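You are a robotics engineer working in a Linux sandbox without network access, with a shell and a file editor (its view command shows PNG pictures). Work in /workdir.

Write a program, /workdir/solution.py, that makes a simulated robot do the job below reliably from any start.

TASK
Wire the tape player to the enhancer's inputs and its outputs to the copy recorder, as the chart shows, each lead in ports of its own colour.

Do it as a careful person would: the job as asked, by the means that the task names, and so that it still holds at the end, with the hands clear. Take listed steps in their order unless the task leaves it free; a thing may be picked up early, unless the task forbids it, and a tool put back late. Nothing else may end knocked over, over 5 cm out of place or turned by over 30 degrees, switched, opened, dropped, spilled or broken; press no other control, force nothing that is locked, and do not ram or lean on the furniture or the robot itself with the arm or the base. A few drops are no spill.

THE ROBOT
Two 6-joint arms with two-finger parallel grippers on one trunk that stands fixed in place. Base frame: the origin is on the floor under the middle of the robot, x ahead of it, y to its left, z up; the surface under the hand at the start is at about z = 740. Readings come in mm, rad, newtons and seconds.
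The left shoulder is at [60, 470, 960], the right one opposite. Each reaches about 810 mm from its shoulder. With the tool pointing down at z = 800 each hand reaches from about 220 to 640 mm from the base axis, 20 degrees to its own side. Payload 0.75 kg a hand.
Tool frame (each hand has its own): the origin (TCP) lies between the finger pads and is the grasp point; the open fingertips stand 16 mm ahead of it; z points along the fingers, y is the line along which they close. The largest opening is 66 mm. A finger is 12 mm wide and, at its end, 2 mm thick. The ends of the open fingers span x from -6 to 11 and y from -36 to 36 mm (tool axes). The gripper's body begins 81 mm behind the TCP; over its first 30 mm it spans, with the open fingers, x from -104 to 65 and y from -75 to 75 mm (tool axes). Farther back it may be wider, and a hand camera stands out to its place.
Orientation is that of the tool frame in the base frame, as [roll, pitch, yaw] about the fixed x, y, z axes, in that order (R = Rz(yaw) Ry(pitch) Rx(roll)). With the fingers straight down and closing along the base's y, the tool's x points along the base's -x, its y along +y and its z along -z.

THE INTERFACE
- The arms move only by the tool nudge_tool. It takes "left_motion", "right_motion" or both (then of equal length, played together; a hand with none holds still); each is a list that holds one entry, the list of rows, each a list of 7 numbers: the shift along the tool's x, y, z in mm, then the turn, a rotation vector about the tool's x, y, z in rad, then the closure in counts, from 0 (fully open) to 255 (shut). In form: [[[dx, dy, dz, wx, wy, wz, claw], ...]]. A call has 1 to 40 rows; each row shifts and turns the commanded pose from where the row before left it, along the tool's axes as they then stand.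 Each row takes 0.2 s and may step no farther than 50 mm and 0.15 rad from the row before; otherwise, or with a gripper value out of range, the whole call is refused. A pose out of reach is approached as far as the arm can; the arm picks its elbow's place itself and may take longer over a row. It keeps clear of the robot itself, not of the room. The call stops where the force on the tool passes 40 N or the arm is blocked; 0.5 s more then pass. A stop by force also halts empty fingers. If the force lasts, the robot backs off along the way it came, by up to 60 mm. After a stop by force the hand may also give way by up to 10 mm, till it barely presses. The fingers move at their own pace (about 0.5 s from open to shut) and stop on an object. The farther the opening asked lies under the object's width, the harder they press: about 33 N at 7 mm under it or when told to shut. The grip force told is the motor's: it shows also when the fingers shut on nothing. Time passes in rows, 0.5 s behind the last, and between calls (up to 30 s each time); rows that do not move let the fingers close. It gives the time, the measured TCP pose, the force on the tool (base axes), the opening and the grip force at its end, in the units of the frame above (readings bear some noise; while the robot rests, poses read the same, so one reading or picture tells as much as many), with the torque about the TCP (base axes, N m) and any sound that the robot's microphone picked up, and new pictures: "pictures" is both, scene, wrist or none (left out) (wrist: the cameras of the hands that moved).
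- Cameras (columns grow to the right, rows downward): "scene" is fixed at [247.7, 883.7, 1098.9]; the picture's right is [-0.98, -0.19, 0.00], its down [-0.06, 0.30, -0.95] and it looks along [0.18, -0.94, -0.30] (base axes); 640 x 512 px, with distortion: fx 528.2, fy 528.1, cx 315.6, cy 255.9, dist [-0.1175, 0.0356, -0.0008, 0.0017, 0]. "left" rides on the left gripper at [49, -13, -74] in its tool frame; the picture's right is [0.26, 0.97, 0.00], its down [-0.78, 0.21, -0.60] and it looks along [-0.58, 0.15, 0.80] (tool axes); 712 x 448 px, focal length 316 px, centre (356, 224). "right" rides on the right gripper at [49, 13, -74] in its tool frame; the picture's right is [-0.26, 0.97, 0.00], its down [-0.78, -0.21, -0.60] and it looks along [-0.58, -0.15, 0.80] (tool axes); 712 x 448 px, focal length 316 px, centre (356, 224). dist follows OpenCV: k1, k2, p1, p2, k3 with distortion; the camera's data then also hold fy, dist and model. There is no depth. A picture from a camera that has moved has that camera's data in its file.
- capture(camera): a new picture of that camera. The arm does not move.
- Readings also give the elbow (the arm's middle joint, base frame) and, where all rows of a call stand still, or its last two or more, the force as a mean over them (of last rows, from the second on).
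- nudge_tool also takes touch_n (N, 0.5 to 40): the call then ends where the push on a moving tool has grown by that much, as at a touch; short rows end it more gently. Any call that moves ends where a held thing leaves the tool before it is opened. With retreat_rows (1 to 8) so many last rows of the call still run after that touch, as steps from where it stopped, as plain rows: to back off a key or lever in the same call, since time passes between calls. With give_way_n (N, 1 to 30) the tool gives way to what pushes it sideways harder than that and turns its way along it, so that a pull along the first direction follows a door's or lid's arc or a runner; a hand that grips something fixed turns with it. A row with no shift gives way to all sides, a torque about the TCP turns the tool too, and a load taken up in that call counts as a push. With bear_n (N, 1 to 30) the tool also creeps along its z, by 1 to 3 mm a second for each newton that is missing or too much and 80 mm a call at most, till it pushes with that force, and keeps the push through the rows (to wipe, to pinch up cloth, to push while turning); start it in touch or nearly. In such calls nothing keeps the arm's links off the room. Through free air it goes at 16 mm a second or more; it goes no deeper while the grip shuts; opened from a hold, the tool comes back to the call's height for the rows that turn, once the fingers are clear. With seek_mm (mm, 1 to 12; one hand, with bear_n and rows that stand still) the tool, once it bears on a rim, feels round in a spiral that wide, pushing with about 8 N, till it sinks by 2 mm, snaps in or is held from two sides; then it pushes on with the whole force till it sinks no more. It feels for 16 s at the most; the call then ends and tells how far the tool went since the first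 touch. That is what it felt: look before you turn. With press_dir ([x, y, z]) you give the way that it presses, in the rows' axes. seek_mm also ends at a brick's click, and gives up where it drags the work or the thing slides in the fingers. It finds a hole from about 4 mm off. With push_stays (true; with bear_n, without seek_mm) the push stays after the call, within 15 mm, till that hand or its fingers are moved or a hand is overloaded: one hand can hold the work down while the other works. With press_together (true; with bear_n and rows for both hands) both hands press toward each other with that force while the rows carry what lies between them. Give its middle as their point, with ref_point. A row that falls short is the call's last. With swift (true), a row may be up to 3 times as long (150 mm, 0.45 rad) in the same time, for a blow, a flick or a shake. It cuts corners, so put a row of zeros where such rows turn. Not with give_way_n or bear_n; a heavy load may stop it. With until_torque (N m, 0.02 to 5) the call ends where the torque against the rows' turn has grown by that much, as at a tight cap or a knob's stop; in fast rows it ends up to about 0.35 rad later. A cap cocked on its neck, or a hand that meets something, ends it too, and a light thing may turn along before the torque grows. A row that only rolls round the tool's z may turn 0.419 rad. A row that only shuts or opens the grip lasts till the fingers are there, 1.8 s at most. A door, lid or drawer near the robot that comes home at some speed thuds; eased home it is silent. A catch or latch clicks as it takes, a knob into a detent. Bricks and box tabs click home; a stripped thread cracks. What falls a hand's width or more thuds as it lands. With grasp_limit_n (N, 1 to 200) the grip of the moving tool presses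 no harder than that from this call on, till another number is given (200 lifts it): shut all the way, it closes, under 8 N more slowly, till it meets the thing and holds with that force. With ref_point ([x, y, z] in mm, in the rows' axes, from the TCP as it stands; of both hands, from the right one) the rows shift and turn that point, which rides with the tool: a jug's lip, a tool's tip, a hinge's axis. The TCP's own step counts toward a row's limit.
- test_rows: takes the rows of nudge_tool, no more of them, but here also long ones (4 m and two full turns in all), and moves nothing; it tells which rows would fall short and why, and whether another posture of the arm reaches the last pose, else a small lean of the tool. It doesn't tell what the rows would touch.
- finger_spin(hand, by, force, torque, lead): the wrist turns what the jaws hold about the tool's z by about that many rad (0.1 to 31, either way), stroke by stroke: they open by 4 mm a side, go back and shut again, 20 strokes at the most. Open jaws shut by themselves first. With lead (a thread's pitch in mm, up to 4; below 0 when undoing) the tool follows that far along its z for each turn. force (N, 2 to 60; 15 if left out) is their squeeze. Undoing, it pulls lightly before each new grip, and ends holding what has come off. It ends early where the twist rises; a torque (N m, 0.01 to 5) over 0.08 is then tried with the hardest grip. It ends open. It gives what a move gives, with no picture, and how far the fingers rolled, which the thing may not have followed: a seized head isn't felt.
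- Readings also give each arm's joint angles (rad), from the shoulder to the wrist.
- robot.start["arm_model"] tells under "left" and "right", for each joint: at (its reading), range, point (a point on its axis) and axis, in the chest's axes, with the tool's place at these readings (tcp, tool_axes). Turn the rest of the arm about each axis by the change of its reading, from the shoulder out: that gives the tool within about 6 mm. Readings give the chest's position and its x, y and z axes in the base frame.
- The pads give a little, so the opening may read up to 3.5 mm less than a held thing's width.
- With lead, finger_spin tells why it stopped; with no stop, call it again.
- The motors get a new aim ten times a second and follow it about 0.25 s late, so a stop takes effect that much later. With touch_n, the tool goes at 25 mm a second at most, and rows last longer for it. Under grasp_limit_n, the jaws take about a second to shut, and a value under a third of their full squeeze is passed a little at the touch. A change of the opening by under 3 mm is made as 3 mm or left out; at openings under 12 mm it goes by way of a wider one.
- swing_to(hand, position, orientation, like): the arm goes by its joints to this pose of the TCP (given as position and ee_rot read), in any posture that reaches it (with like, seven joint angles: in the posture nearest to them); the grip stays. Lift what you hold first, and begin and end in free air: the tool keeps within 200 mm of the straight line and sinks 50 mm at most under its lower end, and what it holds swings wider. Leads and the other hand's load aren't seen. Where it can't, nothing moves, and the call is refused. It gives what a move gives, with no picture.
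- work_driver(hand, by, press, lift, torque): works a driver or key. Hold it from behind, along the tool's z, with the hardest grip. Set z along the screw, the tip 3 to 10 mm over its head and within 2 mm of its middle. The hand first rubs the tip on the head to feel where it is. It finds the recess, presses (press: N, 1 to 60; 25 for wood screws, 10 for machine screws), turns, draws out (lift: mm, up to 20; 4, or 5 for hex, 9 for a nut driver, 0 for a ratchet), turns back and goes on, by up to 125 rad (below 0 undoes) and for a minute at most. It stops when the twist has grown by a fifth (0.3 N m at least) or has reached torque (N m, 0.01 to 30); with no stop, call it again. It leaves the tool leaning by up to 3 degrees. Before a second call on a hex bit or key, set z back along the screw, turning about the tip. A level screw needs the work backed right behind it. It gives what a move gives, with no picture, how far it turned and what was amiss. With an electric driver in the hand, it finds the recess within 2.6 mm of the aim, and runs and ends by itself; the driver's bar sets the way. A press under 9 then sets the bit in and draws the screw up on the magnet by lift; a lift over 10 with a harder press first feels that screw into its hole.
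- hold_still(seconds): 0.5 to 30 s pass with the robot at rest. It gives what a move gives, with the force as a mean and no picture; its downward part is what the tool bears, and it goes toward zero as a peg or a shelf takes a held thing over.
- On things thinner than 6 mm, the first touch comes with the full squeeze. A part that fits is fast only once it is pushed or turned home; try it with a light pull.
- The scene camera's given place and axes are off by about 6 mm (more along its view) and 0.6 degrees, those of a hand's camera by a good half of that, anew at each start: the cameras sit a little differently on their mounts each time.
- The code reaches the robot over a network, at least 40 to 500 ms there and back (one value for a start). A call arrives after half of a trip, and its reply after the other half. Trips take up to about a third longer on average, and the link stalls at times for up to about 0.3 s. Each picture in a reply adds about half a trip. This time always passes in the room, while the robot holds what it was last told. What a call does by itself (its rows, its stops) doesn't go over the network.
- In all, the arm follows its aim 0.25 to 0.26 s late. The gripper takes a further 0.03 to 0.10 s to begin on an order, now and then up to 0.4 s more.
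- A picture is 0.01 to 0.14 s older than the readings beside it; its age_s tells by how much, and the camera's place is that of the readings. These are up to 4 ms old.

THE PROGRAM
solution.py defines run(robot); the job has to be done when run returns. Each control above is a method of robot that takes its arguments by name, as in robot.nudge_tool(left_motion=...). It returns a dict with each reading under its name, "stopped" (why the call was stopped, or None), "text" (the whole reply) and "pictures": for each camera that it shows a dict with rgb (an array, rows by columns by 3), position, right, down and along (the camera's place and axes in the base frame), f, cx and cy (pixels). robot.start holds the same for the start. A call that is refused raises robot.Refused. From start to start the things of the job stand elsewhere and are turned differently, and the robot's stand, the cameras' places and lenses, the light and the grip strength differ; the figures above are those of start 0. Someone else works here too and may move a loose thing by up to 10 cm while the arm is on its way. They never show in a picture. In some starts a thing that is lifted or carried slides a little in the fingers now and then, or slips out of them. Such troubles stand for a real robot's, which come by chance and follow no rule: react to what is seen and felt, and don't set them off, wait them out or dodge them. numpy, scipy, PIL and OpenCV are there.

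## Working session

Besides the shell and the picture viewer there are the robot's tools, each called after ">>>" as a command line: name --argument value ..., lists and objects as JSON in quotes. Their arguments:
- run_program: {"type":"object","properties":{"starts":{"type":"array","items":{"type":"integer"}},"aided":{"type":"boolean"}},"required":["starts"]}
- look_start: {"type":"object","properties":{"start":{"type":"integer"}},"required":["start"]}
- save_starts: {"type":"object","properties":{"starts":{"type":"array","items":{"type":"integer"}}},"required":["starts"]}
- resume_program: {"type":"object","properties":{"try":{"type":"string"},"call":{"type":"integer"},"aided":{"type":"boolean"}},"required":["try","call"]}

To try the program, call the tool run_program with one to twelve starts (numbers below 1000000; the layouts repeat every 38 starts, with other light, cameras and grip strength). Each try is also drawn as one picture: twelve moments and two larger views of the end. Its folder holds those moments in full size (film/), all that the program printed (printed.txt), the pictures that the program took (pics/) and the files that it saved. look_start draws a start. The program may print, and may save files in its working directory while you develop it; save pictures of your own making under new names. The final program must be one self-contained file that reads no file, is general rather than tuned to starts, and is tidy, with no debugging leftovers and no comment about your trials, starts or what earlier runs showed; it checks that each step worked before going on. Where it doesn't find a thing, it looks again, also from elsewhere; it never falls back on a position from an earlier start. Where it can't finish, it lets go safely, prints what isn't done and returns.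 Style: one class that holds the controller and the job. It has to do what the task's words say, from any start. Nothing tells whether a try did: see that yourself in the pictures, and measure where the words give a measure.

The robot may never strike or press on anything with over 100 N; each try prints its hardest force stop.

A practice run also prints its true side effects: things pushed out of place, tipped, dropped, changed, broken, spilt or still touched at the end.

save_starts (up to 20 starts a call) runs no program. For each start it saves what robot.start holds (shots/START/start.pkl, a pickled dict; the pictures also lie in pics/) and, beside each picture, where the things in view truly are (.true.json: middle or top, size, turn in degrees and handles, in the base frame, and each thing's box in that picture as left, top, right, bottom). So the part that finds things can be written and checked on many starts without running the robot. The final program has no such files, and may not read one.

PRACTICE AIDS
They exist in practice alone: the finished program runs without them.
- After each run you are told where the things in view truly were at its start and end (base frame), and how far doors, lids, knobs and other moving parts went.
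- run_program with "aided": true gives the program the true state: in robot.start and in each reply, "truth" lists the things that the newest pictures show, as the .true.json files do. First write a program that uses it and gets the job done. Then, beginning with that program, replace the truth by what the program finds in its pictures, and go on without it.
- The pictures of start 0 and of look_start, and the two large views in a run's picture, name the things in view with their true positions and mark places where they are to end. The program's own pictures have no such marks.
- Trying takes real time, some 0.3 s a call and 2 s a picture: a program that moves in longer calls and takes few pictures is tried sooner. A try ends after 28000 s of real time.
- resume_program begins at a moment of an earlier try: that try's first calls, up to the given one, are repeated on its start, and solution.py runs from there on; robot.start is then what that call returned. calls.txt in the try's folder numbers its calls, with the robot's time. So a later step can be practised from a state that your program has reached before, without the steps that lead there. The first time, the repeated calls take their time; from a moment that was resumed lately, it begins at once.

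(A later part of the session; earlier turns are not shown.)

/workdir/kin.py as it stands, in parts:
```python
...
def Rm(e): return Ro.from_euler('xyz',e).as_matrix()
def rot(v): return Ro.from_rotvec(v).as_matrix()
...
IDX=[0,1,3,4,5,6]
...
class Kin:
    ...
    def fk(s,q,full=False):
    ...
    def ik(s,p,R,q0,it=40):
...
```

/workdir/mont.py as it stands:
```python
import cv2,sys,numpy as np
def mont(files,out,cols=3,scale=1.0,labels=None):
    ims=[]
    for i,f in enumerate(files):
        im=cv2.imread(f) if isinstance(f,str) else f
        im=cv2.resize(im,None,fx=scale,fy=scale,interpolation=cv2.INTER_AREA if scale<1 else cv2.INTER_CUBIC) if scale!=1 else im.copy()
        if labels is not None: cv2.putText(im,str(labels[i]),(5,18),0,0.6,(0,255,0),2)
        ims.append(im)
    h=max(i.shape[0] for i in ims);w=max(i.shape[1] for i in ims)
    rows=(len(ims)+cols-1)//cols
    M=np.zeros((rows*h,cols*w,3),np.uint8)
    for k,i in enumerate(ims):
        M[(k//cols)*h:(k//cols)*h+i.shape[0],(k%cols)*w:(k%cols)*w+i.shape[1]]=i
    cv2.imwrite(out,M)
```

>>> run_program --starts '[0,4]' --aided true

```text
start 0: the program ran to its end; ended at 207 s after 72 calls; force stops 0; side effects: none; picture: runs/005_start0/film.png
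truly, at the start (base frame, mm): red lead middle [351.0, 226.0, 742.0]; red plug middle [351.0, 399.0, 746.0], turned 165.0 degrees; red plug middle [337.0, 52.0, 746.0], turned 166.0 degrees; yellow lead middle [467.0, 239.0, 743.0]; yellow plug middle [503.0, 405.0, 746.0], turned 169.0 degrees; yellow plug middle [416.0, 72.0, 746.0], turned 177.0 degrees; white lead middle [462.0, 213.0, 743.0]; white plug middle [431.0, 380.0, 746.0], turned -1.0 degrees; white plug middle [495.0, 39.0, 746.0], turned -177.0 degrees; white lead middle [324.0, -284.0, 742.0]; white plug middle [321.0, -110.0, 746.0], turned 11.0 degrees; white plug middle [314.0, -458.0, 746.0], turned 11.0 degrees; red lead middle [390.0, -225.0, 743.0]; red plug middle [399.0, -50.0, 746.0], turned 7.0 degrees; red plug middle [367.0, -397.0, 746.0], turned -7.0 degrees; yellow lead middle [463.0, -177.0, 742.0]
truly, at the end (base frame, mm): red lead middle [351.0, 226.0, 742.0]; red plug middle [351.0, 399.0, 746.0], turned 165.0 degrees; red plug middle [337.0, 52.0, 746.0], turned 166.0 degrees; yellow lead middle [467.0, 239.0, 743.0]; yellow plug middle [503.0, 405.0, 746.0], turned 169.0 degrees; yellow plug middle [416.0, 72.0, 746.0], turned 177.0 degrees; white lead middle [462.0, 213.0, 743.0]; white plug middle [431.0, 380.0, 746.0], turned -1.0 degrees; white plug middle [495.0, 39.0, 746.0], turned -177.0 degrees; white lead middle [324.0, -284.0, 742.0]; white plug middle [321.0, -110.0, 746.0], turned 11.0 degrees; white plug middle [314.0, -458.0, 746.0], turned 11.0 degrees; red lead middle [390.0, -225.0, 743.0]; red plug middle [399.0, -50.0, 746.0], turned 7.0 degrees; red plug middle [367.0, -397.0, 746.0], turned -7.0 degrees; yellow lead middle [463.0, -177.0, 742.0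]
t t 147.9 p [ 421.  -341.1  878.1] err [-1.1  2.9  1. ] [0.8 0.  0.4] F [-3.8, -2.6, 0.5] w 66.1 None []
52  right t 150.3 p [397.4 -93.3 871.5] err [-2.1 -0.7  0.7] [-0.2  0.4  0.4] F [-3.3, -4.3, 0.4] w 66.1 None []
53  right t 152.2 p [340.7 -79.2 884.3] err [ -0.8  -2.7 -10. ] [-0.9  0.5  0.2] F [1.2, -0.4, -2.7] w 66.1 None []
54  right t 156.5 p [ 528.4 -183.3  878. ] err [-1.7 -0.6  2.6] [ 0.3  0.4 -0.2] F [-8.9, -5.9, -0.3] w 66.1 None []
55  right t 158.8 p [ 411.2 -254.8  954.7] err [ 1.4  1.5 -2.7] [0.3 0.2 0.7] F [6.6, 3.1, -0.4] w 66.1 None []
56  right t 162.2 p [ 518.2 -159.4  880.6] err [-2.2  1.8  1.3] [0.2 0.4 0.1] F [-4.3, -2.9, 1.1] w 66.1 None []
57  right t 165.5 p [ 377.  -210.7  891.6] err [ 1.4 -0.6 -0.8] [-0.1  0.4  0.3] F [4.1, 3.2, -0.6] w 66.1 None []
58  right t 166.8 p [ 402.3 -179.3  874.5] err [-4.   0.9  2.9] [ 0.2 -0.2  0.2] F [-5.0, -2.6, -0.3] w 66.1 None []
59  right t 170.4 p [299.4 -65.3 893.9] err [ 0.4 -1.9  2.8] [ 0.  -0.2  0.3] F [-2.5, -6.1, -1.0] w 66.1 None []
60  right t 173.4 p [434.3 -44.4 958.1] err [-3.3 -1.9 -0.3] [-0.3  0.   0.9] F [-5.0, -4.6, -1.1] w 66.1 None []
61  right t 177.1 p [390.8 -97.6 953.4] err [-1.7  2.3  2.3] [ 0.   0.1 -0.1] F [-7.8, -6.1, -1.6] w 66.1 None []
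62  right t 179.1 p [331.4   8.4 864.5] err [-1.8 -1.7 -8. ] [-0.9  0.7  0.1] F [3.4, 8.5, -2.0] w 66.1 None []
63  right t 181.2 p [432.5 -65.8 879.1] err [-0.9  0.4  4.4] [-0.2 -0.2 -0.3] F [-7.6, -6.4, -0.3] w 66.1 None []
64  right t 184.1 p [ 455.1 -117.4  933.2] err [-0.6  1.5 -8.6] [-0.4  0.6  0.7] F [3.9, 3.2, -0.9] w 66.1 None []
65  right t 185.9 p [ 425.7 -296.9  951.6] err [-0.   1.9 -5.8] [0.7 0.6 0.1] F [5.8, 1.8, 0.3] w 66.1 None []
66  right t 189.8 p [ 413.7 -385.4  941.3] err [-0.1  3.4 -3.7] [0.9 0.7 0. ] F [4.8, 1.6, -1.2] w 66.1 None []
67  right t 194.3 p [ 392.  -269.5  882.7] err [0.7 0.4 5.7] [ 0.7 -0.3  0.2] F [0.8, -0.3, 2.4] w 66.1 None []
68  right t 196.3 p [ 377.4 -279.1  903. ] err [-2.7  1.4  2. ] [ 0.4 -0.3  0.3] F [-4.4, -2.5, 0.8] w 66.1 None []
69  right t 198.2 p [ 506.2 -281.4  931.2] err [-4.2  2.   0.2] [ 0.7  0.6 -0.2] F [-7.5, -2.8, -0.7] w 66.1 None []
70  right t 201.3 p [ 435.5 -313.   959.1] err [ 1.8 -0.1 -3.9] [ 0.5  0.5 -0.7] F [6.1, 3.5, -0.8] w 66.1 None []
71  right t 204.4 p [ 408.5 -278.5 1041.4] err [-0.3  1.  -2.9] [0.1 0.5 0.8] F [4.8, 2.1, 1.4] w 66.1 None []
72  right t 206.8 p [ 355.5 -562.4 1084.6] err [ 2.8 -1.9 -3. ] [ 1.6  0.2 -0.1] F [4.4, -1.0, 1.8] w 66.1 None []

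start 4: the program ran to its end; ended at 212 s after 72 calls; force stops 0; side effects: none; picture: runs/005_start4/film.png
truly, at the start (base frame, mm): red lead middle [244.0, 311.0, 742.0]; red plug middle [256.0, 484.0, 746.0], turned 161.0 degrees; red plug middle [217.0, 138.0, 746.0], turned 162.0 degrees; yellow lead middle [307.0, 254.0, 742.0]; yellow plug middle [316.0, 427.0, 746.0], turned 159.0 degrees; yellow plug middle [282.0, 80.0, 746.0], turned 164.0 degrees; white lead middle [416.0, 305.0, 742.0]; white plug middle [416.0, 478.0, 746.0], turned 159.0 degrees; white plug middle [398.0, 131.0, 746.0], turned 169.0 degrees; white lead middle [213.0, -218.0, 742.0]; white plug middle [203.0, -396.0, 746.0], turned 11.0 degrees; red lead middle [281.0, -167.0, 743.0]; red plug middle [284.0, 6.0, 746.0], turned 13.0 degrees; red plug middle [250.0, -336.0, 746.0], turned -11.0 degrees; yellow lead middle [369.0, -191.0, 742.0]; yellow plug middle [362.0, -16.0, 746.0], turned 14.0 degrees
truly, at the end (base frame, mm): red lead middle [244.0, 311.0, 742.0]; red plug middle [256.0, 484.0, 746.0], turned 161.0 degrees; red plug middle [217.0, 138.0, 746.0], turned 162.0 degrees; yellow lead middle [307.0, 254.0, 742.0]; yellow plug middle [316.0, 427.0, 746.0], turned 159.0 degrees; yellow plug middle [282.0, 80.0, 746.0], turned 164.0 degrees; white lead middle [416.0, 305.0, 742.0]; white plug middle [416.0, 478.0, 746.0], turned 159.0 degrees; white plug middle [398.0, 131.0, 746.0], turned 169.0 degrees; white lead middle [213.0, -218.0, 742.0]; red lead middle [281.0, -167.0, 743.0]; red plug middle [284.0, 6.0, 746.0], turned 13.0 degrees; red plug middle [250.0, -336.0, 746.0], turned -11.0 degrees; yellow lead middle [369.0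, -191.0, 742.0]; yellow plug middle [362.0, -16.0, 746.0], turned 14.0 degrees; yellow plug middle [363.0, -364.0, 746.0], turned 9.0 degrees
ight t 138.7 p [337.5 -10.2 909.3] err [-0.   1.1 -8. ] [-0.9  0.7  0.3] F [4.5, 9.0, 0.8] w 66.0 None []
52  right t 140.2 p [340.1 -93.3 917.3] err [-1.4  3.8 -5.5] [-0.4  0.3  0.6] F [3.7, 5.5, -0.6] w 66.0 None []
53  right t 142.3 p [452.7 -49.8 901.9] err [-2.9 -0.4  0.6] [-0.2  0.2 -0.3] F [-8.7, -9.4, -1.8] w 66.0 None []
54  right t 147.2 p [ 499.6 -301.   923.5] err [ 1.6  3.6 -8.3] [ 0.5  1.3 -0.3] F [7.8, 3.0, -0.1] w 66.0 None []
55  right t 149.5 p [ 469.8 -173.7  952.9] err [-0.3 -0.7  0. ] [0.4 0.6 0.3] F [-8.9, -6.3, -1.7] w 66.0 None []
56  right t 152.8 p [ 444.6 -236.9  879.6] err [-1.6  4.5 -5.4] [0.4 1.2 0.3] F [7.6, 3.0, -1.2] w 66.0 None []
57  right t 158.1 p [ 441.7 -268.3  886.5] err [ -4.5  -1.8 -10.5] [0.  1.8 0. ] F [-1.0, -0.8, -3.1] w 66.0 None []
58  right t 163.1 p [ 537.1 -150.   882.3] err [-2.8  1.3 -0.3] [ 0.1  0.6 -0.2] F [-10.9, -5.9, -1.3] w 66.0 None []
59  right t 167.4 p [ 313.5 -132.9  936.2] err [ 1.2  0.9 -4.7] [0.1 0.5 0.1] F [4.9, 5.2, 0.0] w 66.0 None []
60  right t 169.4 p [ 366.6 -168.6  912.4] err [-1.3  2.4 -2. ] [ 0.2  0.4 -0.1] F [3.6, 3.6, 0.1] w 66.0 None []
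61  right t 171.9 p [ 396.2 -218.2  941.3] err [-2.3  0.6 -0.2] [0.6 0.2 0.8] F [-5.6, -3.6, -0.8] w 66.0 None []
62  right t 173.0 p [ 408.6 -228.5  943.7] err [ 0.1  2.5 -3.5] [0.8 0.5 0.8] F [5.7, 3.9, 0.1] w 66.0 None []
63  right t 174.8 p [ 359.1 -105.8  892.4] err [-2.1  3.4  5.4] [0.9 0.2 0. ] F [-0.2, 1.3, 1.4] w 66.0 None []
64  right t 180.9 p [ 412.3 -444.1  884.8] err [ 0.1  5.9 -7. ] [1.3 1.  0.1] F [5.8, -0.6, -1.2] w 66.0 None []
65  right t 187.4 p [ 337.3 -176.6  912.3] err [-2.5 -1.4 -0.6] [0.5 0.6 0.2] F [-4.4, -4.8, -0.6] w 66.0 None []
66  right t 189.7 p [457.4 -48.9 869.9] err [-6.3  0.8 -0.8] [ 0.2  0.9 -0.3] F [-7.1, -7.4, -0.1] w 66.0 None []
67  right t 192.1 p [ 425.5 -337.1  904.7] err [ 0.3  4.8 -6.4] [ 0.6  0.7 -0.1] F [5.6, 1.3, -0.8] w 66.0 None []
68  right t 194.2 p [ 421.4 -271.9  944.2] err [-3.  -0.2 -1.5] [ 0.7  0.9 -0.7] F [-5.6, -2.7, -0.9] w 66.0 None []
69  right t 198.5 p [364.7 -53.3 872.4] err [-2.1 -1.1  1.7] [-0.1  0.6  0.1] F [-3.2, -7.2, -0.4] w 66.0 None []
70  right t 204.7 p [ 480.2 -292.8  883.9] err [-2.1  3.2 -8.3] [ 0.4  1.2 -0. ] F [5.0, 1.7, -1.2] w 66.0 None []
71  right t 209.2 p [ 407.3 -281.8 1034.3] err [-1.5 -2.4 -9.9] [0.3 1.7 0.1] F [-1.1, 0.0, -3.3] w 66.0 None []
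72  right t 211.6 p [ 354.5 -561.3 1080.6] err [ 1.8 -0.8 -6.9] [ 1.7  0.4 -0.3] F [5.1, -1.1, 2.4] w 66.0 None []
```

```bash
cd /workdir; cat > ports.py <<'E'
import numpy as np, cv2
def sample(img,xy):
    xy=np.asarray(xy,np.float32)
    sh=xy.shape[:-1]
    m=xy.reshape(-1,sh[-1] if len(sh)>1 else 1,2) if len(sh)>1 else xy.reshape(1,-1,2)
    o=cv2.remap(img,m[...,0],m[...,1],cv2.INTER_LINEAR,borderMode=cv2.BORDER_REPLICATE)
    return o.reshape(sh+img.shape[2:])
def colour_of(c):
    r,g,b=c/max(c[0],1)
    if g<0.42: return 'red'
    return 'yellow' if b<0.45*g else 'white'
def find_discs(rgb):
    img=rgb.astype(np.float32); red=cv2.GaussianBlur(img[...,0],(0,0),0.6)
    out=[]
    ang=np.linspace(0,2*np.pi,40,endpoint=False); U=np.c_[np.cos(ang),np.sin(ang)]
    for th in (45,60,80,105,135,170,210):
        cs,hi=cv2.findContours((red>th).astype(np.uint8),cv2.RETR_CCOMP,cv2.CHAIN_APPROX_NONE)
        for c,h in zip(cs,hi[0] if cs else []):
            if h[3]>=0 or not 24<len(c)<420: continue
            (x,y),(a,b),t=cv2.fitEllipse(c)
            if not (6<min(a,b) and 11<max(a,b)<130 and min(a,b)>0.33*max(a,b)): continue
            t=np.radians(t); A=np.array([[np.cos(t),-np.sin(t)],[np.sin(t),np.cos(t)]])@np.diag([a/2+.5,b/2+.5])
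            ctr=np.array([x,y])
            rr=np.linalg.norm((c[:,0]-ctr)@np.linalg.inv(A).T,axis=1)
            if rr.std()*np.sqrt(a*b)/2>0.45+0.006*max(a,b): continue
            if any(np.linalg.norm(o['c']-ctr)<min(a,b)/2 for o in out): continue
            ring=lambda k:sample(img,ctr+k*U@A.T)
            inner=np.median(np.vstack([ring(.84),ring(.45)]),0); outer=np.percentile(ring(1.3)[:,0],75)
            if inner[0]<1.5*outer or np.percentile(ring(.42)[:,0],25)<0.55*inner[0]: continue
            hole=np.vstack([ring(0)[:1],ring(.08),ring(.16)])[:,0].min()
            if hole>0.85*inner[0]: continue
            ks=np.linspace(0.8,1.25,19)
            prof=sample(red,ctr+ks[None,:,None]*(U@A.T)[:,None,:])
            g=np.clip(-np.diff(prof,axis=1),0,None)**2+1e-6
            k=(g*(ks[1:]+ks[:-1])/2).sum(1)/g.sum(1)
            pts=ctr+k[:,None]*U@A.T
            (x,y),(a,b),t=cv2.fitEllipse(pts.astype(np.float32))
            out.append(dict(c=np.array([x,y]),ax=(a,b),t=t,col=colour_of(inner),pts=pts,rgb=inner,hole=hole/inner[0]))
    return out
E
python3 -c "
import pickle,time
from ports import *
from mont import *
s,L=pickle.load(open('runs/005_start0/log.pkl','rb'))
ims=[];t=time.time()
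for l in L:
    for h,p in l['r']['pictures'].items():
        im=p['rgb'][...,::-1].copy()
        for d in find_discs(p['rgb']):
            cv2.ellipse(im,(tuple(d['c']),tuple(1.3*np.array(d['ax'])),d['t']),dict(red=(255,0,255),yellow=(0,255,0),white=(255,255,0))[d['col']],2)
        ims.append(im)
print(time.time()-t,len(ims))
mont(ims[1:64:4],'v/a.png',4,0.68)
"
```

```text
2.424325704574585 66
```

View /workdir/v/a.png

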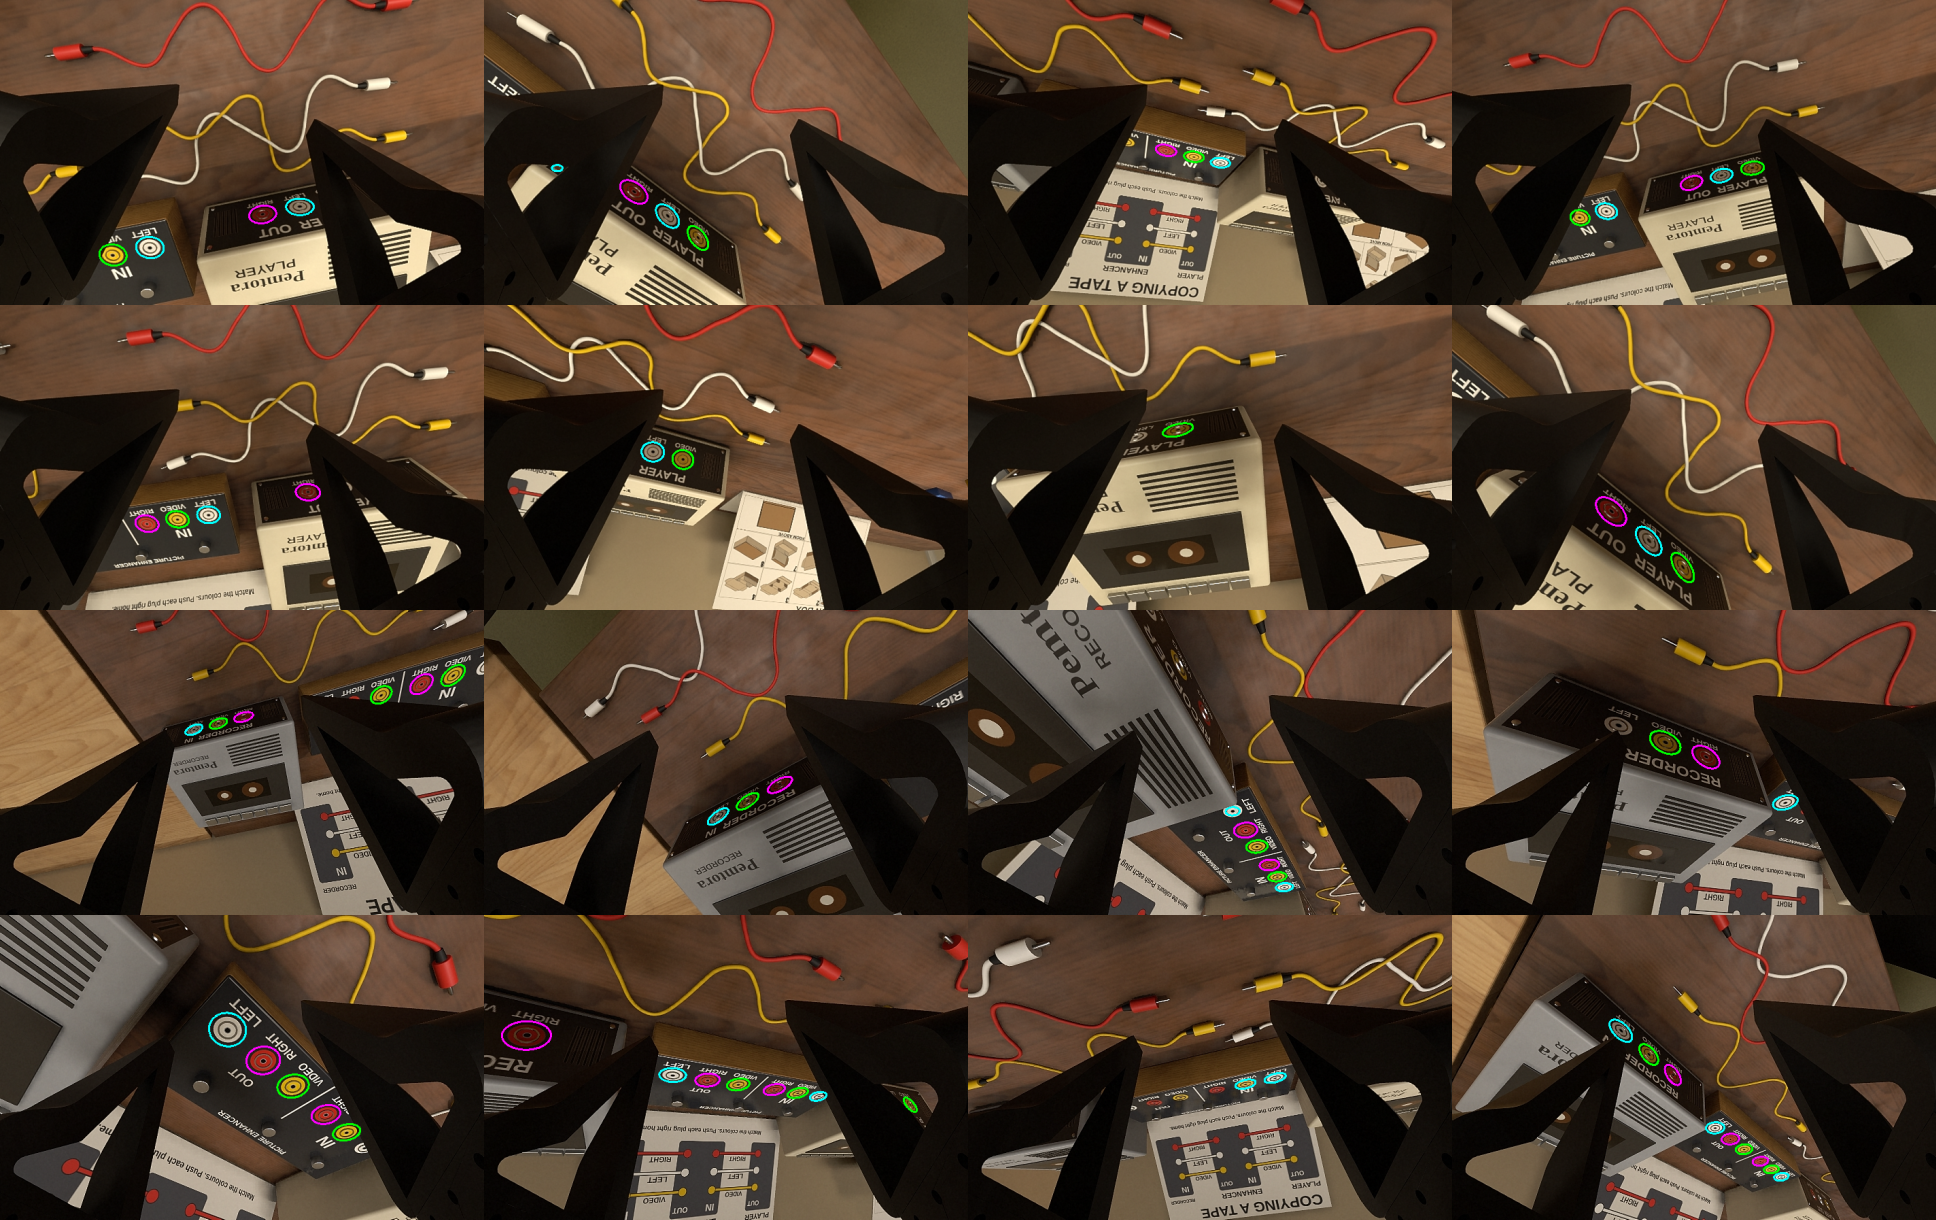

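```bash
cd /workdir; cat > calib.py <<'E'
import pickle,sys,cv2
from kin import *
from ports import *
from scipy.optimize import least_squares
np.set_printoptions(precision=2,suppress=True,linewidth=170)
def load(run):
    s,L=pickle.load(open(run+'/log.pkl','rb'))
    K={h:Kin(s,h) for h in ('left','right')}
    V=[];truth={}
    for i,l in enumerate(L):
        r=l['r']
        for t in r.get('truth',[]):
            if 'plug' in t['name']: truth[(t['name'][:-5],*t['centre'])]=t
        for h,p in r['pictures'].items():
            if h=='scene': continue
            q=np.array(r[h+'_joint angles'])[IDX]
            C=np.array([p['right'],p['down'],p['along']]).T
            Rr=Rm(r[h+'_ee_rot'])
            V.append(dict(h=h,q=q,qc=K[h].ik(*l['cmd'],q)[0],C=C,pos=p['position'],rgb=p['rgb'],discs=find_discs(p['rgb']),mp=Rr.T@(p['position']-r[h+'_position']),mR=Rr.T@C,f=p['f']))
    return s,K,V,truth
def blobs(v,col,P):
    x=v['C'].T@(P-v['pos'])
    if x[2]<50 or x[2]>330: return None
    u=x[:2]/x[2]*v['f']+(356,224); s=v['f']/x[2]
    im=cv2.GaussianBlur(v['rgb'],(0,0),0.7).astype(float); r,g,b=im[...,0]+1,im[...,1],im[...,2]
    m={'red':(g/r<0.36)&(r>70),'yellow':(g/r>0.62)&(b/r<0.3)&(r>95),'white':(g/r>0.8)&(b/r>0.6)&(r>120)}[col].astype(np.uint8)
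    k=int(7*s)|1
    m=cv2.morphologyEx(m,cv2.MORPH_OPEN,cv2.getStructuringElement(cv2.MORPH_ELLIPSE,(k,k)))
    n,lab,st,ce=cv2.connectedComponentsWithStats(m)
    dark=cv2.erode((im.max(2)<25).astype(np.uint8),np.ones((7,7)))
    for i in range(1,n):
        if np.linalg.norm(ce[i]-u)<45 and 230<st[i,4]/s/s<480 and st[i,0]>2 and st[i,1]>2 and st[i,0]+st[i,2]<710 and not (cv2.dilate((lab==i).astype(np.uint8),np.ones((13,13)))&dark).any(): return ce[i]
if __name__=='__main__':
    s,K,V,truth=load(sys.argv[1])
    pts=[]
    for v in V:
        for d in v['discs']:
            z=v['f']*20/max(d['ax']); d['P']=v['pos']+v['C']@np.r_[(d['c']-(356,224))/v['f'],1]*z
            if z<250: pts.append((d['col'],d['P']))
    cl=[]
    for col in ('red','yellow','white'):
        P=np.array([p for c,p in pts if c==col])
        for _ in range(4):
            D=np.linalg.norm(P[:,None]-P[None],axis=2)<30; i=D.sum(1).argmax()
            c=np.median(P[D[i]],0); cl.append((col,c)); P=P[np.linalg.norm(P-c,axis=1)>40]
    cl.sort(key=lambda a:-a[1][1])
    for c in cl: print(c)
    obs=[]
    pl=list(truth)
    for i,v in enumerate(V):
        for d in v['discs']:
            e=[np.linalg.norm(d['P']-c) if col==d['col'] else 1e9 for col,c in cl]
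            if min(e)<40: obs.append((i,int(np.argmin(e)),*d['c'],max(d['ax'])))
        for j,t in enumerate(pl):
            u=blobs(v,t[0],np.array(t[1:]))
            if u is not None: obs.append((i,12+j,*u,0))
    for v in V: del v['rgb']
    pickle.dump((K,V,np.array(obs),cl,pl),open(sys.argv[1]+'/cal.pkl','wb'))
    print(len(obs),len(pl))
E
python3 calib.py runs/005_start0; python3 calib.py runs/005_start4 | tail -1
cat > fit.py <<'E'
import pickle,sys
from kin import *
from scipy.optimize import least_squares
np.set_printoptions(precision=2,suppress=True,linewidth=170)
K,V,obs,cl,pl=pickle.load(open(sys.argv[1]+'/cal.pkl','rb'))
X0=np.array([c for _,c in cl]+[t[1:] for t in pl]); NX=len(X0)
vi=obs[:,0].astype(int);li=obs[:,1].astype(int);uv=obs[:,2:4];w=np.where(li<12,2,0.7)
mount={h:(np.mean([v['mp'] for v in V if v['h']==h],0),Ro.from_matrix([v['mR'] for v in V if v['h']==h]).mean().as_matrix()) for h in K}
def gtorque(k,q):
    p,R,P,A=k.fk(q,True)
    ms=[(0.8,(P[1]*.35+P[2]*.65),1),(0.75,(P[2]+P[4])/2,3),(0.85,P[4]+(p-P[4])*0.45+R@[-12,0,0],5)]
    return np.array([sum(m*9.81e-3*A[j]@np.cross(c-P[j],[0,0,-1.]) for m,c,n in ms if j<=n) for j in range(6)])
for v in V: v['tau']=gtorque(K[v['h']],v['q'])
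def proj(pos,C,X):
    x=np.einsum('nij,ni->nj',C[vi],X[li]-pos[vi]); return x[:,:2]/x[:,2:]*315.6+(356,224),x
def cams(par,dq=None):
    pos=[];C=[]
    for i,v in enumerate(V):
        a=par[int(v['h']=='right')]
        q=v['q']+np.radians(a[:6]+a[12:18]*v['tau']+a[18:24]*np.tanh(v['tau']/0.05)+a[24:30]*np.degrees(v['qc']-v['q']))
        if dq is not None: q=q+np.radians(dq[i])
        p,R=K[v['h']].fk(q); mp,mR=mount[v['h']]
        pos.append(p+R@(mp+a[6:9]));C.append(R@rot(np.radians(a[9:12]))@mR)
    return np.array(pos),np.array(C)
for name,use in (('offsets',[1,0,0,0]),('+flex',[1,1,0,0]),('+lash',[1,1,1,0]),('+fric',[1,1,1,1])):
    sig=np.r_[[3]*6,[3]*3,[.4]*3,np.array([1,1,1,3,3,3])*use[1]+1e-4,[1*use[2]+1e-4]*6,[1*use[3]+1e-4]*6]
    def res(x):
        X=X0+x[:NX*3].reshape(-1,3);par=x[NX*3:].reshape(2,-1)*sig
        u,_=proj(*cams(par),X)
        return np.r_[((u-uv)*w[:,None]).ravel(),x[36:NX*3]*3,x[NX*3:]]
    r=least_squares(res,np.zeros(NX*3+60),loss='soft_l1',max_nfev=25)
    x=r.x;X=X0+x[:NX*3].reshape(-1,3);par=x[NX*3:].reshape(2,-1)*sig
    u,xx=proj(*cams(par),X);e=np.linalg.norm(u-uv,axis=1)
    print(name,'median px',np.median(e[li<12]).round(2),np.median(e[li>=12]).round(2),'90%',np.percentile(e[li<12],90).round(2))
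    for a in par: print('  off',a[:6],'mnt',a[6:12],'\n    flex',a[12:18],'lash',a[18:24],'fr',a[24:])
print(X[:12]);print(np.linalg.norm(np.diff(X[:12],axis=0),axis=1)); print((X-X0)[12:].T)
print('dia',np.median((obs[:,4]*xx[:,2]/315.6)[(li<12)&(np.linalg.norm(uv-(356,224),axis=1)<90)]))
print('tau',np.array([v['tau'] for v in V]).mean(0),np.array([v['tau'] for v in V]).std(0))
E
python3 fit.py runs/005_start0 > f0.txt & python3 fit.py runs/005_start4 > f4.txt; wait; cat f0.txt f4.txt
```

```text
('yellow', array([520.29, 305.6 , 826.49]))
('white', array([510.78, 257.49, 824.86]))
('red', array([513.85, 220.93, 826.41]))
('white', array([524.45, 102.91, 822.  ]))
('yellow', array([527.22,  70.68, 818.84]))
('red', array([521.78, -27.38, 814.26]))
('yellow', array([519.67, -79.09, 812.94]))
('red', array([ 518.73, -114.8 ,  814.65]))
('white', array([ 515.64, -166.18,  810.82]))
('red', array([ 494.39, -292.73,  824.95]))
('yellow', array([ 496.26, -329.65,  827.93]))
('white', array([ 492.43, -360.72,  827.03]))
256 10
192 12
offsets median px 1.77 2.41 90% 8.14
  off [ 0.58 -0.69  0.1  -0.58 -0.38 -1.93] mnt [ 1.18 -0.58 -2.13  0.27 -0.89  0.04] 
    flex [-0.  0.  0. -0. -0. -0.] lash [ 0.  0.  0. -0. -0.  0.] fr [ 0.  0. -0. -0.  0.  0.]
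  off [ 1.78 -1.75  0.68 -1.55 -0.49  4.23] mnt [-0.85  4.62  5.92  0.24 -1.73  0.01] 
    flex [-0.  0.  0.  0. -0.  0.] lash [-0.  0.  0.  0. -0.  0.] fr [ 0. -0.  0. -0. -0. -0.]
+flex median px 3.39 9.89 90% 12.49
  off [  1.15 -17.78   7.05  -1.09  -3.64  -2.  ] mnt [-4.19 -2.89 25.96 -0.4  -0.51  0.08] 
    flex [ 0.    0.98  0.59  8.81  4.58 -0.18] lash [ 0. -0.  0.  0.  0. -0.] fr [-0.  0. -0. -0.  0. -0.]
  off [  2.7  -11.26   1.97  -1.9   -2.06   4.27] mnt [-10.74   3.86  13.31  -0.02  -0.62  -0.01] 
    flex [ 0.    0.68  1.18  2.25  2.01 -0.07] lash [ 0. -0.  0. -0. -0. -0.] fr [ 0. -0.  0. -0. -0. -0.]
+lash median px 2.56 8.74 90% 9.71
  off [  1.03 -17.06   7.64  -0.95  -4.43  -2.06] mnt [-3.45 -2.65 27.71 -0.4  -0.39  0.07] 
    flex [ 0.    0.95  0.5   6.78  3.98 -0.11] lash [ 0.   -1.14  0.51  0.07  0.17 -0.25] fr [-0. -0. -0. -0.  0. -0.]
  off [  2.7  -10.08   2.32  -1.94  -2.06   3.76] mnt [-6.14  2.48 11.39 -0.23 -1.12  0.01] 
    flex [0.   0.63 0.92 2.39 2.98 0.08] lash [-0.   -0.69  0.25  0.04 -0.26  0.18] fr [ 0.  0. -0. -0. -0. -0.]
+fric median px 5.69 13.53 90% 19.59
  off [  1.04 -12.98   4.01  -1.14  -6.25  -2.19] mnt [-5.07  1.38  7.11 -0.11  0.46  0.03] 
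    flex [ 0.    0.87  1.44  3.19  1.1  -0.13] lash [ 0.   -1.32  0.43 -0.2  -0.25 -0.29] fr [-0.5  -0.24 -0.54 -2.8  -0.85 -2.48]
  off [ 2.51 -8.96 -0.88 -2.14 -1.72  4.64] mnt [-13.06   4.12   9.72   0.06  -0.32  -0.03] 
    flex [-0.    0.68  1.78  2.32  3.68 -0.11] lash [-0.   -0.91 -0.1  -0.13 -0.29 -0.25] fr [-0.23 -0.35 -0.47 -1.25 -0.85 -0.89]
[[ 520.04  304.93  822.01]
 [ 516.13  261.55  823.35]
 [ 515.17  221.52  824.1 ]
 [ 526.57   97.05  823.52]
 [ 528.53   65.56  822.69]
 [ 522.35  -25.44  812.34]
 [ 521.44  -78.21  813.04]
 [ 519.87 -115.67  815.55]
 [ 521.52 -162.46  813.87]
 [ 496.63 -290.58  823.72]
 [ 494.82 -328.99  825.51]
 [ 493.04 -365.92  827.75]]
[ 43.58  40.04 124.99  31.56  91.79  52.78  37.57  46.85 130.89  38.5   37.04]
[[-0.27 -0.97 -1.33 -2.57 -1.99 -0.92 -0.95 -0.7  -1.59 -0.76]
 [ 0.21  0.18  0.38  1.42  1.12  0.1  -1.09 -0.15  0.13 -0.17]
 [ 0.25  0.07  0.21  0.05  0.91 -0.07  0.39  0.31  0.11  0.21]]
dia 21.697023147229682
tau [0.   7.06 3.43 0.02 0.04 0.  ] [0.   1.43 0.16 0.14 0.14 0.  ]
offsets median px 9.38 18.93 90% 29.52
  off [ 2.17 -5.03  4.23 -1.59 -1.76  2.06] mnt [ 2.58  9.31  1.87  2.11 -2.14 -0.17] 
    flex [-0.  0.  0.  0. -0.  0.] lash [-0. -0.  0.  0.  0.  0.] fr [-0. -0.  0. -0. -0. -0.]
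  off [ 1.4  -2.54 -0.25 -0.38  1.98  1.97] mnt [-0.51 -5.69  1.53 -1.29  0.35  0.11] 
    flex [-0.  0.  0.  0. -0. -0.] lash [ 0.  0.  0.  0. -0. -0.] fr [ 0. -0. -0. -0. -0.  0.]
+flex median px 4.98 10.69 90% 17.58
  off [  1.74 -16.47   9.35  -1.1   -4.46   2.05] mnt [-3.46  7.04 18.39  1.16 -1.25 -0.05] 
    flex [ 0.    0.97 -0.37  6.52  5.02  0.02] lash [-0. -0. -0.  0.  0. -0.] fr [-0. -0.  0. -0. -0. -0.]
  off [  0.21 -15.3    1.02   0.71  -1.61  -0.45] mnt [-2.79  2.16 24.91  0.27  1.34 -0.03] 
    flex [-0.    0.65  1.53  8.08  3.76 -0.09] lash [-0. -0.  0.  0. -0.  0.] fr [ 0.  0. -0. -0. -0.  0.]
+lash median px 4.49 13.67 90% 19.42
  off [  1.85 -14.67   7.62  -1.    -3.49   1.36] mnt [-1.21  9.26 21.08  1.59 -1.73 -0.1 ] 
    flex [ 0.    0.81 -0.13  8.48  6.87 -0.02] lash [ 0.   -1.16  0.6  -0.4  -0.1  -0.05] fr [-0. -0.  0. -0. -0. -0.]
  off [  0.88 -17.81   2.06   0.46  -5.21  -0.91] mnt [-5.59 -1.64 23.37  0.71  1.84  0.  ] 
    flex [0.   0.76 2.51 4.55 4.04 0.01] lash [-0.   -1.47  0.21  0.41 -0.58  0.02] fr [ 0.  0. -0. -0. -0.  0.]
+fric median px 8.91 16.21 90% 31.83
  off [ 1.96 -3.56 -4.1  -1.12 -1.23  1.43] mnt [-5.83  7.45 11.12  0.67 -0.41 -0.11] 
    flex [-0.   -0.25  2.67  2.7  -3.79  0.  ] lash [ 0.   -0.38 -0.45  0.12  0.24 -0.  ] fr [-0.58 -0.31  0.22 -1.09 -3.71 -1.7 ]
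  off [ 1.38 -8.18 -0.71 -1.14 -2.38  1.95] mnt [-1.77 -3.93  5.16 -0.06  0.6   0.09] 
    flex [-0.    0.36  1.69 -1.62  1.51 -0.02] lash [-0.   -0.88 -0.08  0.76 -0.55 -0.05] fr [ 0.49 -0.61 -0.74 -1.54 -2.1  -0.23]
[[ 412.72  339.93  820.7 ]
 [ 410.89  303.24  819.76]
 [ 405.83  266.05  820.25]
 [ 433.34  164.36  821.45]
 [ 464.71  136.14  837.82]
 [ 463.83   92.    832.54]
 [ 459.03   51.    836.62]
 [ 455.16   31.99  852.04]
 [ 470.37  -26.34  838.1 ]
 [ 465.31  -70.16  827.12]
 [ 470.1  -110.83  825.2 ]
 [ 414.72 -226.47  833.94]]
[ 36.74  37.54 105.35  45.26  44.46  41.49  24.78  61.88  45.45  41.   128.52]
[[-0.02 -0.03 -0.65 -0.1  -0.38 -0.94 -0.11 -0.23 -0.18 -0.1  -0.18 -0.13]
 [ 0.08  0.08  0.27  0.19  0.43  0.36 -0.31  0.1  -0.47  0.    0.   -0.02]
 [ 0.1   0.06  0.26  0.21  0.25  0.21  0.33  0.21  0.35  0.25  0.17  0.27]]
dia 22.532494748810425
tau [0.   6.96 3.4  0.04 0.05 0.  ] [0.   1.49 0.2  0.14 0.12 0.  ]
```

```bash
cd /workdir; cat > fit.py <<'E'
import pickle,sys
from kin import *
np.set_printoptions(precision=2,suppress=True,linewidth=170)
def fkN(k,Q):
    N=len(Q);R=np.tile(np.eye(3),(N,1,1));t=np.zeros((N,3));P=[];A=[]
    for i in range(6):
        P.append(R@k.pt[i]+t);A.append(R@k.ax[i])
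        a=k.ax[i];Km=np.array([[0,-a[2],a[1]],[a[2],0,-a[0]],[-a[1],a[0],0]]);th=(Q[:,i]-k.at[i])[:,None,None]
        Ri=np.eye(3)+np.sin(th)*Km+(1-np.cos(th))*(Km@Km)
        t=t+np.einsum('nij,nj->ni',R,k.pt[i]-Ri@k.pt[i]);R=R@Ri
    return R@k.tcp+t,R@k.R
def gtorque(k,q):
    p,R,P,A=k.fk(q,True)
    ms=[(0.8,(P[1]*.35+P[2]*.65),1),(0.75,(P[2]+P[4])/2,3),(0.85,P[4]+(p-P[4])*0.45+R@[-12,0,0],5)]
    return np.array([sum(m*9.81e-3*A[j]@np.cross(c-P[j],[0,0,-1.]) for m,c,n in ms if j<=n) for j in range(6)])
def lm(res,x,nobs,c=3,it=12):
    for _ in range(it):
        r=res(x);J=np.array([(res(x+1e-4*e)-r)/1e-4 for e in np.eye(len(x))]).T
        w=np.ones(len(r));e2=(r[:2*nobs].reshape(-1,2)**2).sum(1);w[:2*nobs]=np.repeat(1/(1+e2/c/c),2)
        x=x-np.linalg.solve(J.T@(J*w[:,None])+1e-6*np.eye(len(x)),J.T@(w*r))
    return x
class Prob:
    def __init__(s,run):
        s.K,s.V,obs,cl,pl=pickle.load(open(run+'/cal.pkl','rb'));V=s.V
        s.cols=['yellow','white','red','white','yellow','red','yellow','red','white','red','yellow','white']
        s.X0=np.array([c for _,c in cl]+[t[1:] for t in pl]);s.X=s.X0.copy();s.pobs=obs[obs[:,1]>=12];s.obs=s.pobs
        s.Q=np.array([v['q'] for v in V]);s.T=np.array([gtorque(s.K[v['h']],v['q']) for v in V]);s.D=np.degrees([v['qc']-v['q'] for v in V])
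        s.side=np.array([v['h']=='right' for v in V]).astype(int)
        s.mount={h:(np.mean([v['mp'] for v in V if v['h']==h],0),Ro.from_matrix([v['mR'] for v in V if v['h']==h]).mean().as_matrix()) for h in s.K}
        s.par=np.zeros((2,30))
    def cams(s,par):
        pos=np.zeros((len(s.V),3));C=np.zeros((len(s.V),3,3))
        for j,h in enumerate(('left','right')):
            a=par[j];m=s.side==j
            p,R=fkN(s.K[h],s.Q[m]+np.radians(a[:6]+a[12:18]*(s.T[m]-[0,7,3.4,0,0,0])+a[18:24]*np.tanh(s.T[m]/0.02)*[0,0,0,1,1,1]+a[24:30]*np.clip(s.D[m],-1.5,1.5)))
            pos[m]=p+R@(s.mount[h][0]+a[6:9]);C[m]=R@rot(np.radians(a[9:12]))@s.mount[h][1]
        return pos,C
    def err(s,par,X):
        pos,C=s.cams(par);vi=s.obs[:,0].astype(int);li=s.obs[:,1].astype(int)
        x=np.einsum('nij,ni->nj',C[vi],X[li]-pos[vi]); s.z=x[:,2]
        return x[:,:2]/x[:,2:]*315.6+(356,224)-s.obs[:,2:4]
    def solve(s,use,c=3):
        sig=np.r_[[3]*6,[3]*3,[.4]*3,np.array([1,1,1,5,5,5])*use[0]+1e-5,[1*use[1]+1e-5]*6,[1*use[2]+1e-5]*6];n=s.X.size
        w=np.where(s.obs[:,1]<12,1.5,0.5)[:,None]
        def res(x):
            return np.r_[(s.err(x[n:].reshape(2,-1)*sig,s.X0+x[:n].reshape(-1,3))*w).ravel(),x[:36]*1e-3,x[36:n]*3,x[n:]]
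        x=lm(res,np.r_[(s.X-s.X0).ravel(),np.clip(s.par/sig,-4,4).ravel()],len(s.obs),c)
        s.X=s.X0+x[:n].reshape(-1,3);s.par=x[n:].reshape(2,-1)*sig
        e=np.linalg.norm(s.err(s.par,s.X),axis=1);m=s.obs[:,1]<12
        if m.any(): print(use,len(e),'ports',np.percentile(e[m],[50,90]),'plugs',np.percentile(e[~m],[50,90]))
    def assoc(s,first=False):
        pos,C=s.cams(s.par);D=[]
        for i,v in enumerate(s.V):
            for d in v['discs']:
                ray=np.r_[(d['c']-(356,224))/315.6,1];z=315.6*22/min(max(d['ax']),1e3)
                D.append((i,d,pos[i]+C[i]@ray*z,z))
        if first:
            cl=[]
            for col in ('red','yellow','white'):
                P=np.array([p for i,d,p,z in D if d['col']==col and z<300])
                for _ in range(4):
                    M=np.linalg.norm(P[:,None]-P[None],axis=2)<25; i=M.sum(1).argmax()
                    c=np.median(P[M[i]],0); cl.append(c); P=P[np.linalg.norm(P-c,axis=1)>50]
            cl.sort(key=lambda a:-a[1]);s.X0[:12]=s.X[:12]=cl
        o=[]
        for i,d,p,z in D:
            e=[np.linalg.norm(p-s.X[j]) if s.cols[j]==d['col'] else 1e9 for j in range(12)]
            if min(e)<45: o.append((i,np.argmin(e),*d['c'],max(d['ax'])))
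        s.obs=np.vstack([o,s.pobs])
    def show(s):
        for a in s.par: print('  off',a[:6],'mnt',a[6:12],'\n    flex',a[12:18],'lash',a[21:24],'fr',a[24:])
if __name__=='__main__':
    p=Prob(sys.argv[1])
    p.solve([0,0,0],20);p.assoc(True);p.solve([0,0,0],20);p.assoc();p.solve([0,0,0],5);p.show()
    for use in ([1,0,0],[1,1,0],[1,1,1]): p.assoc();p.solve(use);p.show()
    print(p.X[:12].T);print(np.linalg.norm(np.diff(p.X[:12],axis=0),axis=1))
    print('dia',np.median((p.obs[:,4]*p.z/315.6)[(p.obs[:,1]<12)&(np.linalg.norm(p.obs[:,2:4]-(356,224),axis=1)<90)]))
    pickle.dump((p.X,p.par,p.obs),open(sys.argv[1]+'/fit.pkl','wb'))
E
export OMP_NUM_THREADS=1; python3 fit.py runs/005_start0 > f0.txt & python3 fit.py runs/005_start4 > f4.txt; wait; cat f0.txt f4.txt
```

```text
[0, 0, 0] 299 ports [0.58 1.2 ] plugs [2.06 4.06]
[0, 0, 0] 256 ports [0.57 1.1 ] plugs [1.94 4.11]
  off [ 0.35  0.71 -0.41 -0.41 -0.76 -1.93] mnt [ 1.09 -2.73 -4.17 -0.22 -0.68  0.07] 
    flex [ 0.  0.  0. -0.  0.  0.] lash [-0.  0.  0.] fr [-0.  0. -0.  0. -0.  0.]
  off [ 0.62  0.38  0.23 -1.42 -1.42  3.27] mnt [ 0.64  2.09 -1.34 -0.32 -0.81  0.03] 
    flex [ 0.  0.  0.  0. -0. -0.] lash [ 0. -0. -0.] fr [ 0.  0. -0. -0.  0. -0.]
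[1, 0, 0] 256 ports [0.54 1.13] plugs [1.98 4.21]
  off [ 0.37  0.54 -0.2  -0.4  -0.9  -1.94] mnt [ 0.94 -2.83 -3.89 -0.25 -0.65  0.07] 
    flex [ 0.    0.01  0.07 -0.14  0.05  0.35] lash [-0.  0.  0.] fr [-0.  0. -0.  0. -0.  0.]
  off [ 0.63  0.04  0.44 -1.45 -1.43  3.27] mnt [ 0.34  2.15  0.29 -0.31 -0.79  0.03] 
    flex [ 0.    0.03 -0.03  0.48  0.3  -0.08] lash [ 0.  0. -0.] fr [ 0.  0. -0. -0.  0. -0.]
[1, 1, 0] 256 ports [0.51 1.06] plugs [1.94 4.26]
  off [ 0.36  0.58 -0.22 -0.43 -0.88 -1.95] mnt [ 0.96 -2.65 -4.06 -0.19 -0.64  0.07] 
    flex [ 0.    0.01  0.03  0.05 -0.28  0.15] lash [-0.04  0.06  0.3 ] fr [-0. -0.  0.  0. -0.  0.]
  off [ 0.63  0.05  0.43 -1.44 -1.43  3.27] mnt [ 0.41  2.24  0.21 -0.29 -0.78  0.03] 
    flex [ 0.    0.04 -0.04  0.25  0.25 -0.06] lash [ 0.04  0.01 -0.12] fr [ 0.  0. -0. -0.  0. -0.]
[1, 1, 1] 256 ports [0.47 1.03] plugs [1.77 3.95]
  off [ 0.36  0.41 -0.06 -0.41 -1.01 -1.93] mnt [ 0.39 -2.74 -3.89 -0.19 -0.52  0.07] 
    flex [ 0.    0.01  0.04  0.07 -0.28  0.19] lash [-0.02  0.04  0.38] fr [-0.06 -0.06 -0.07  0.1  -0.19 -0.03]
  off [ 0.65  0.08  0.35 -1.49 -1.37  3.31] mnt [ 0.11  2.39  0.32 -0.28 -0.71  0.02] 
    flex [ 0.    0.04 -0.08  0.31  0.24 -0.12] lash [ 0.03  0.02 -0.25] fr [ 0.05 -0.01 -0.02 -0.1   0.01  0.03]
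[[ 549.39  549.26  549.15  562.6   561.95  561.36  560.97  561.    560.56  529.11  527.1   525.73]
 [ 304.28  259.31  214.34   74.16   29.02  -15.91  -75.85 -120.58 -165.68 -298.94 -343.84 -388.64]
 [ 785.76  785.55  785.34  785.03  784.8   784.98  784.98  784.65  784.97  785.31  785.78  785.31]]
[ 44.97  44.97 140.82  45.14  44.94  59.94  44.73  45.1  136.92  44.95  44.83]
dia 24.564707997262815
[0, 0, 0] 220 ports [0.85 1.88] plugs [2.53 6.22]
[0, 0, 0] 189 ports [0.75 1.57] plugs [2.14 5.9 ]
  off [ 0.64  0.87  0.01 -0.1  -2.11  1.18] mnt [-5.11  3.76  0.27 -0.25 -0.36 -0.06] 
    flex [ 0.  0.  0.  0. -0. -0.] lash [ 0. -0. -0.] fr [ 0. -0.  0.  0. -0.  0.]
  off [-0.39  1.25 -0.79  1.87 -0.5  -0.39] mnt [ 3.65 -2.38 -4.52 -0.29  0.13  0.04] 
    flex [ 0.  0. -0.  0. -0. -0.] lash [ 0. -0. -0.] fr [ 0.  0.  0.  0. -0.  0.]
[1, 0, 0] 188 ports [0.64 1.31] plugs [1.84 4.32]
  off [ 0.71  0.19  0.48 -0.26 -2.14  1.26] mnt [-5.42  4.41  2.25 -0.04 -0.32 -0.07] 
    flex [ 0.    0.11 -0.14  1.56  0.05  0.45] lash [0. 0. 0.] fr [ 0. -0.  0.  0. -0. -0.]
  off [-0.32  0.99 -0.51  1.86 -0.67 -0.43] mnt [ 4.21 -2.18 -3.76 -0.22 -0.02  0.04] 
    flex [ 0.   -0.01  0.1   0.21 -0.46  0.15] lash [-0.  0.  0.] fr [ 0.  0. -0.  0. -0.  0.]
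[1, 1, 0] 187 ports [0.6  1.25] plugs [1.78 4.15]
  off [ 0.73  0.29  0.44 -0.26 -2.13  1.26] mnt [-5.56  4.54  1.67  0.01 -0.28 -0.07] 
    flex [ 0.    0.11 -0.13  1.2  -0.05  0.2 ] lash [ 0.04 -0.    0.4 ] fr [ 0. -0.  0.  0. -0. -0.]
  off [-0.39  1.29 -0.81  1.91 -0.48 -0.44] mnt [ 4.64 -2.37 -4.37 -0.3  -0.06  0.05] 
    flex [ 0.   -0.03  0.01  0.33 -1.08 -0.12] lash [-0.04  0.1  -0.23] fr [ 0.  0. -0.  0. -0.  0.]
[1, 1, 1] 186 ports [0.4  1.25] plugs [1.77 4.08]
  off [ 0.73  0.49  0.26 -0.31 -1.97  1.34] mnt [-5.08  4.78  1.4   0.08 -0.45 -0.07] 
    flex [ 0.    0.08 -0.1   1.18 -0.4  -0.02] lash [ 0.07  0.02 -0.04] fr [ 0.09 -0.01  0.08  0.22  0.03 -0.05]
  off [-0.41  1.12 -0.67  1.99 -0.53 -0.46] mnt [ 4.85 -1.83 -3.48 -0.2  -0.18  0.04] 
    flex [ 0.   -0.02 -0.05  0.39 -1.06 -0.11] lash [-0.02  0.11 -0.21] fr [ 0.09  0.03 -0.02  0.14 -0.04  0.13]
[[ 445.34  442.5   440.59  483.27  483.18  482.55  483.54  483.85  484.01  438.26  439.31  440.58]
 [ 350.45  305.65  261.29  129.56   84.64   40.    -19.09  -64.09 -109.16 -235.32 -280.4  -325.23]
 [ 786.89  787.65  787.29  784.48  783.81  784.06  783.19  783.51  783.87  786.47  787.06  787.15]]
[ 44.9   44.4  138.5   44.93  44.64  59.11  45.    45.07 134.23  45.09  44.85]
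dia 24.946560093983027
```

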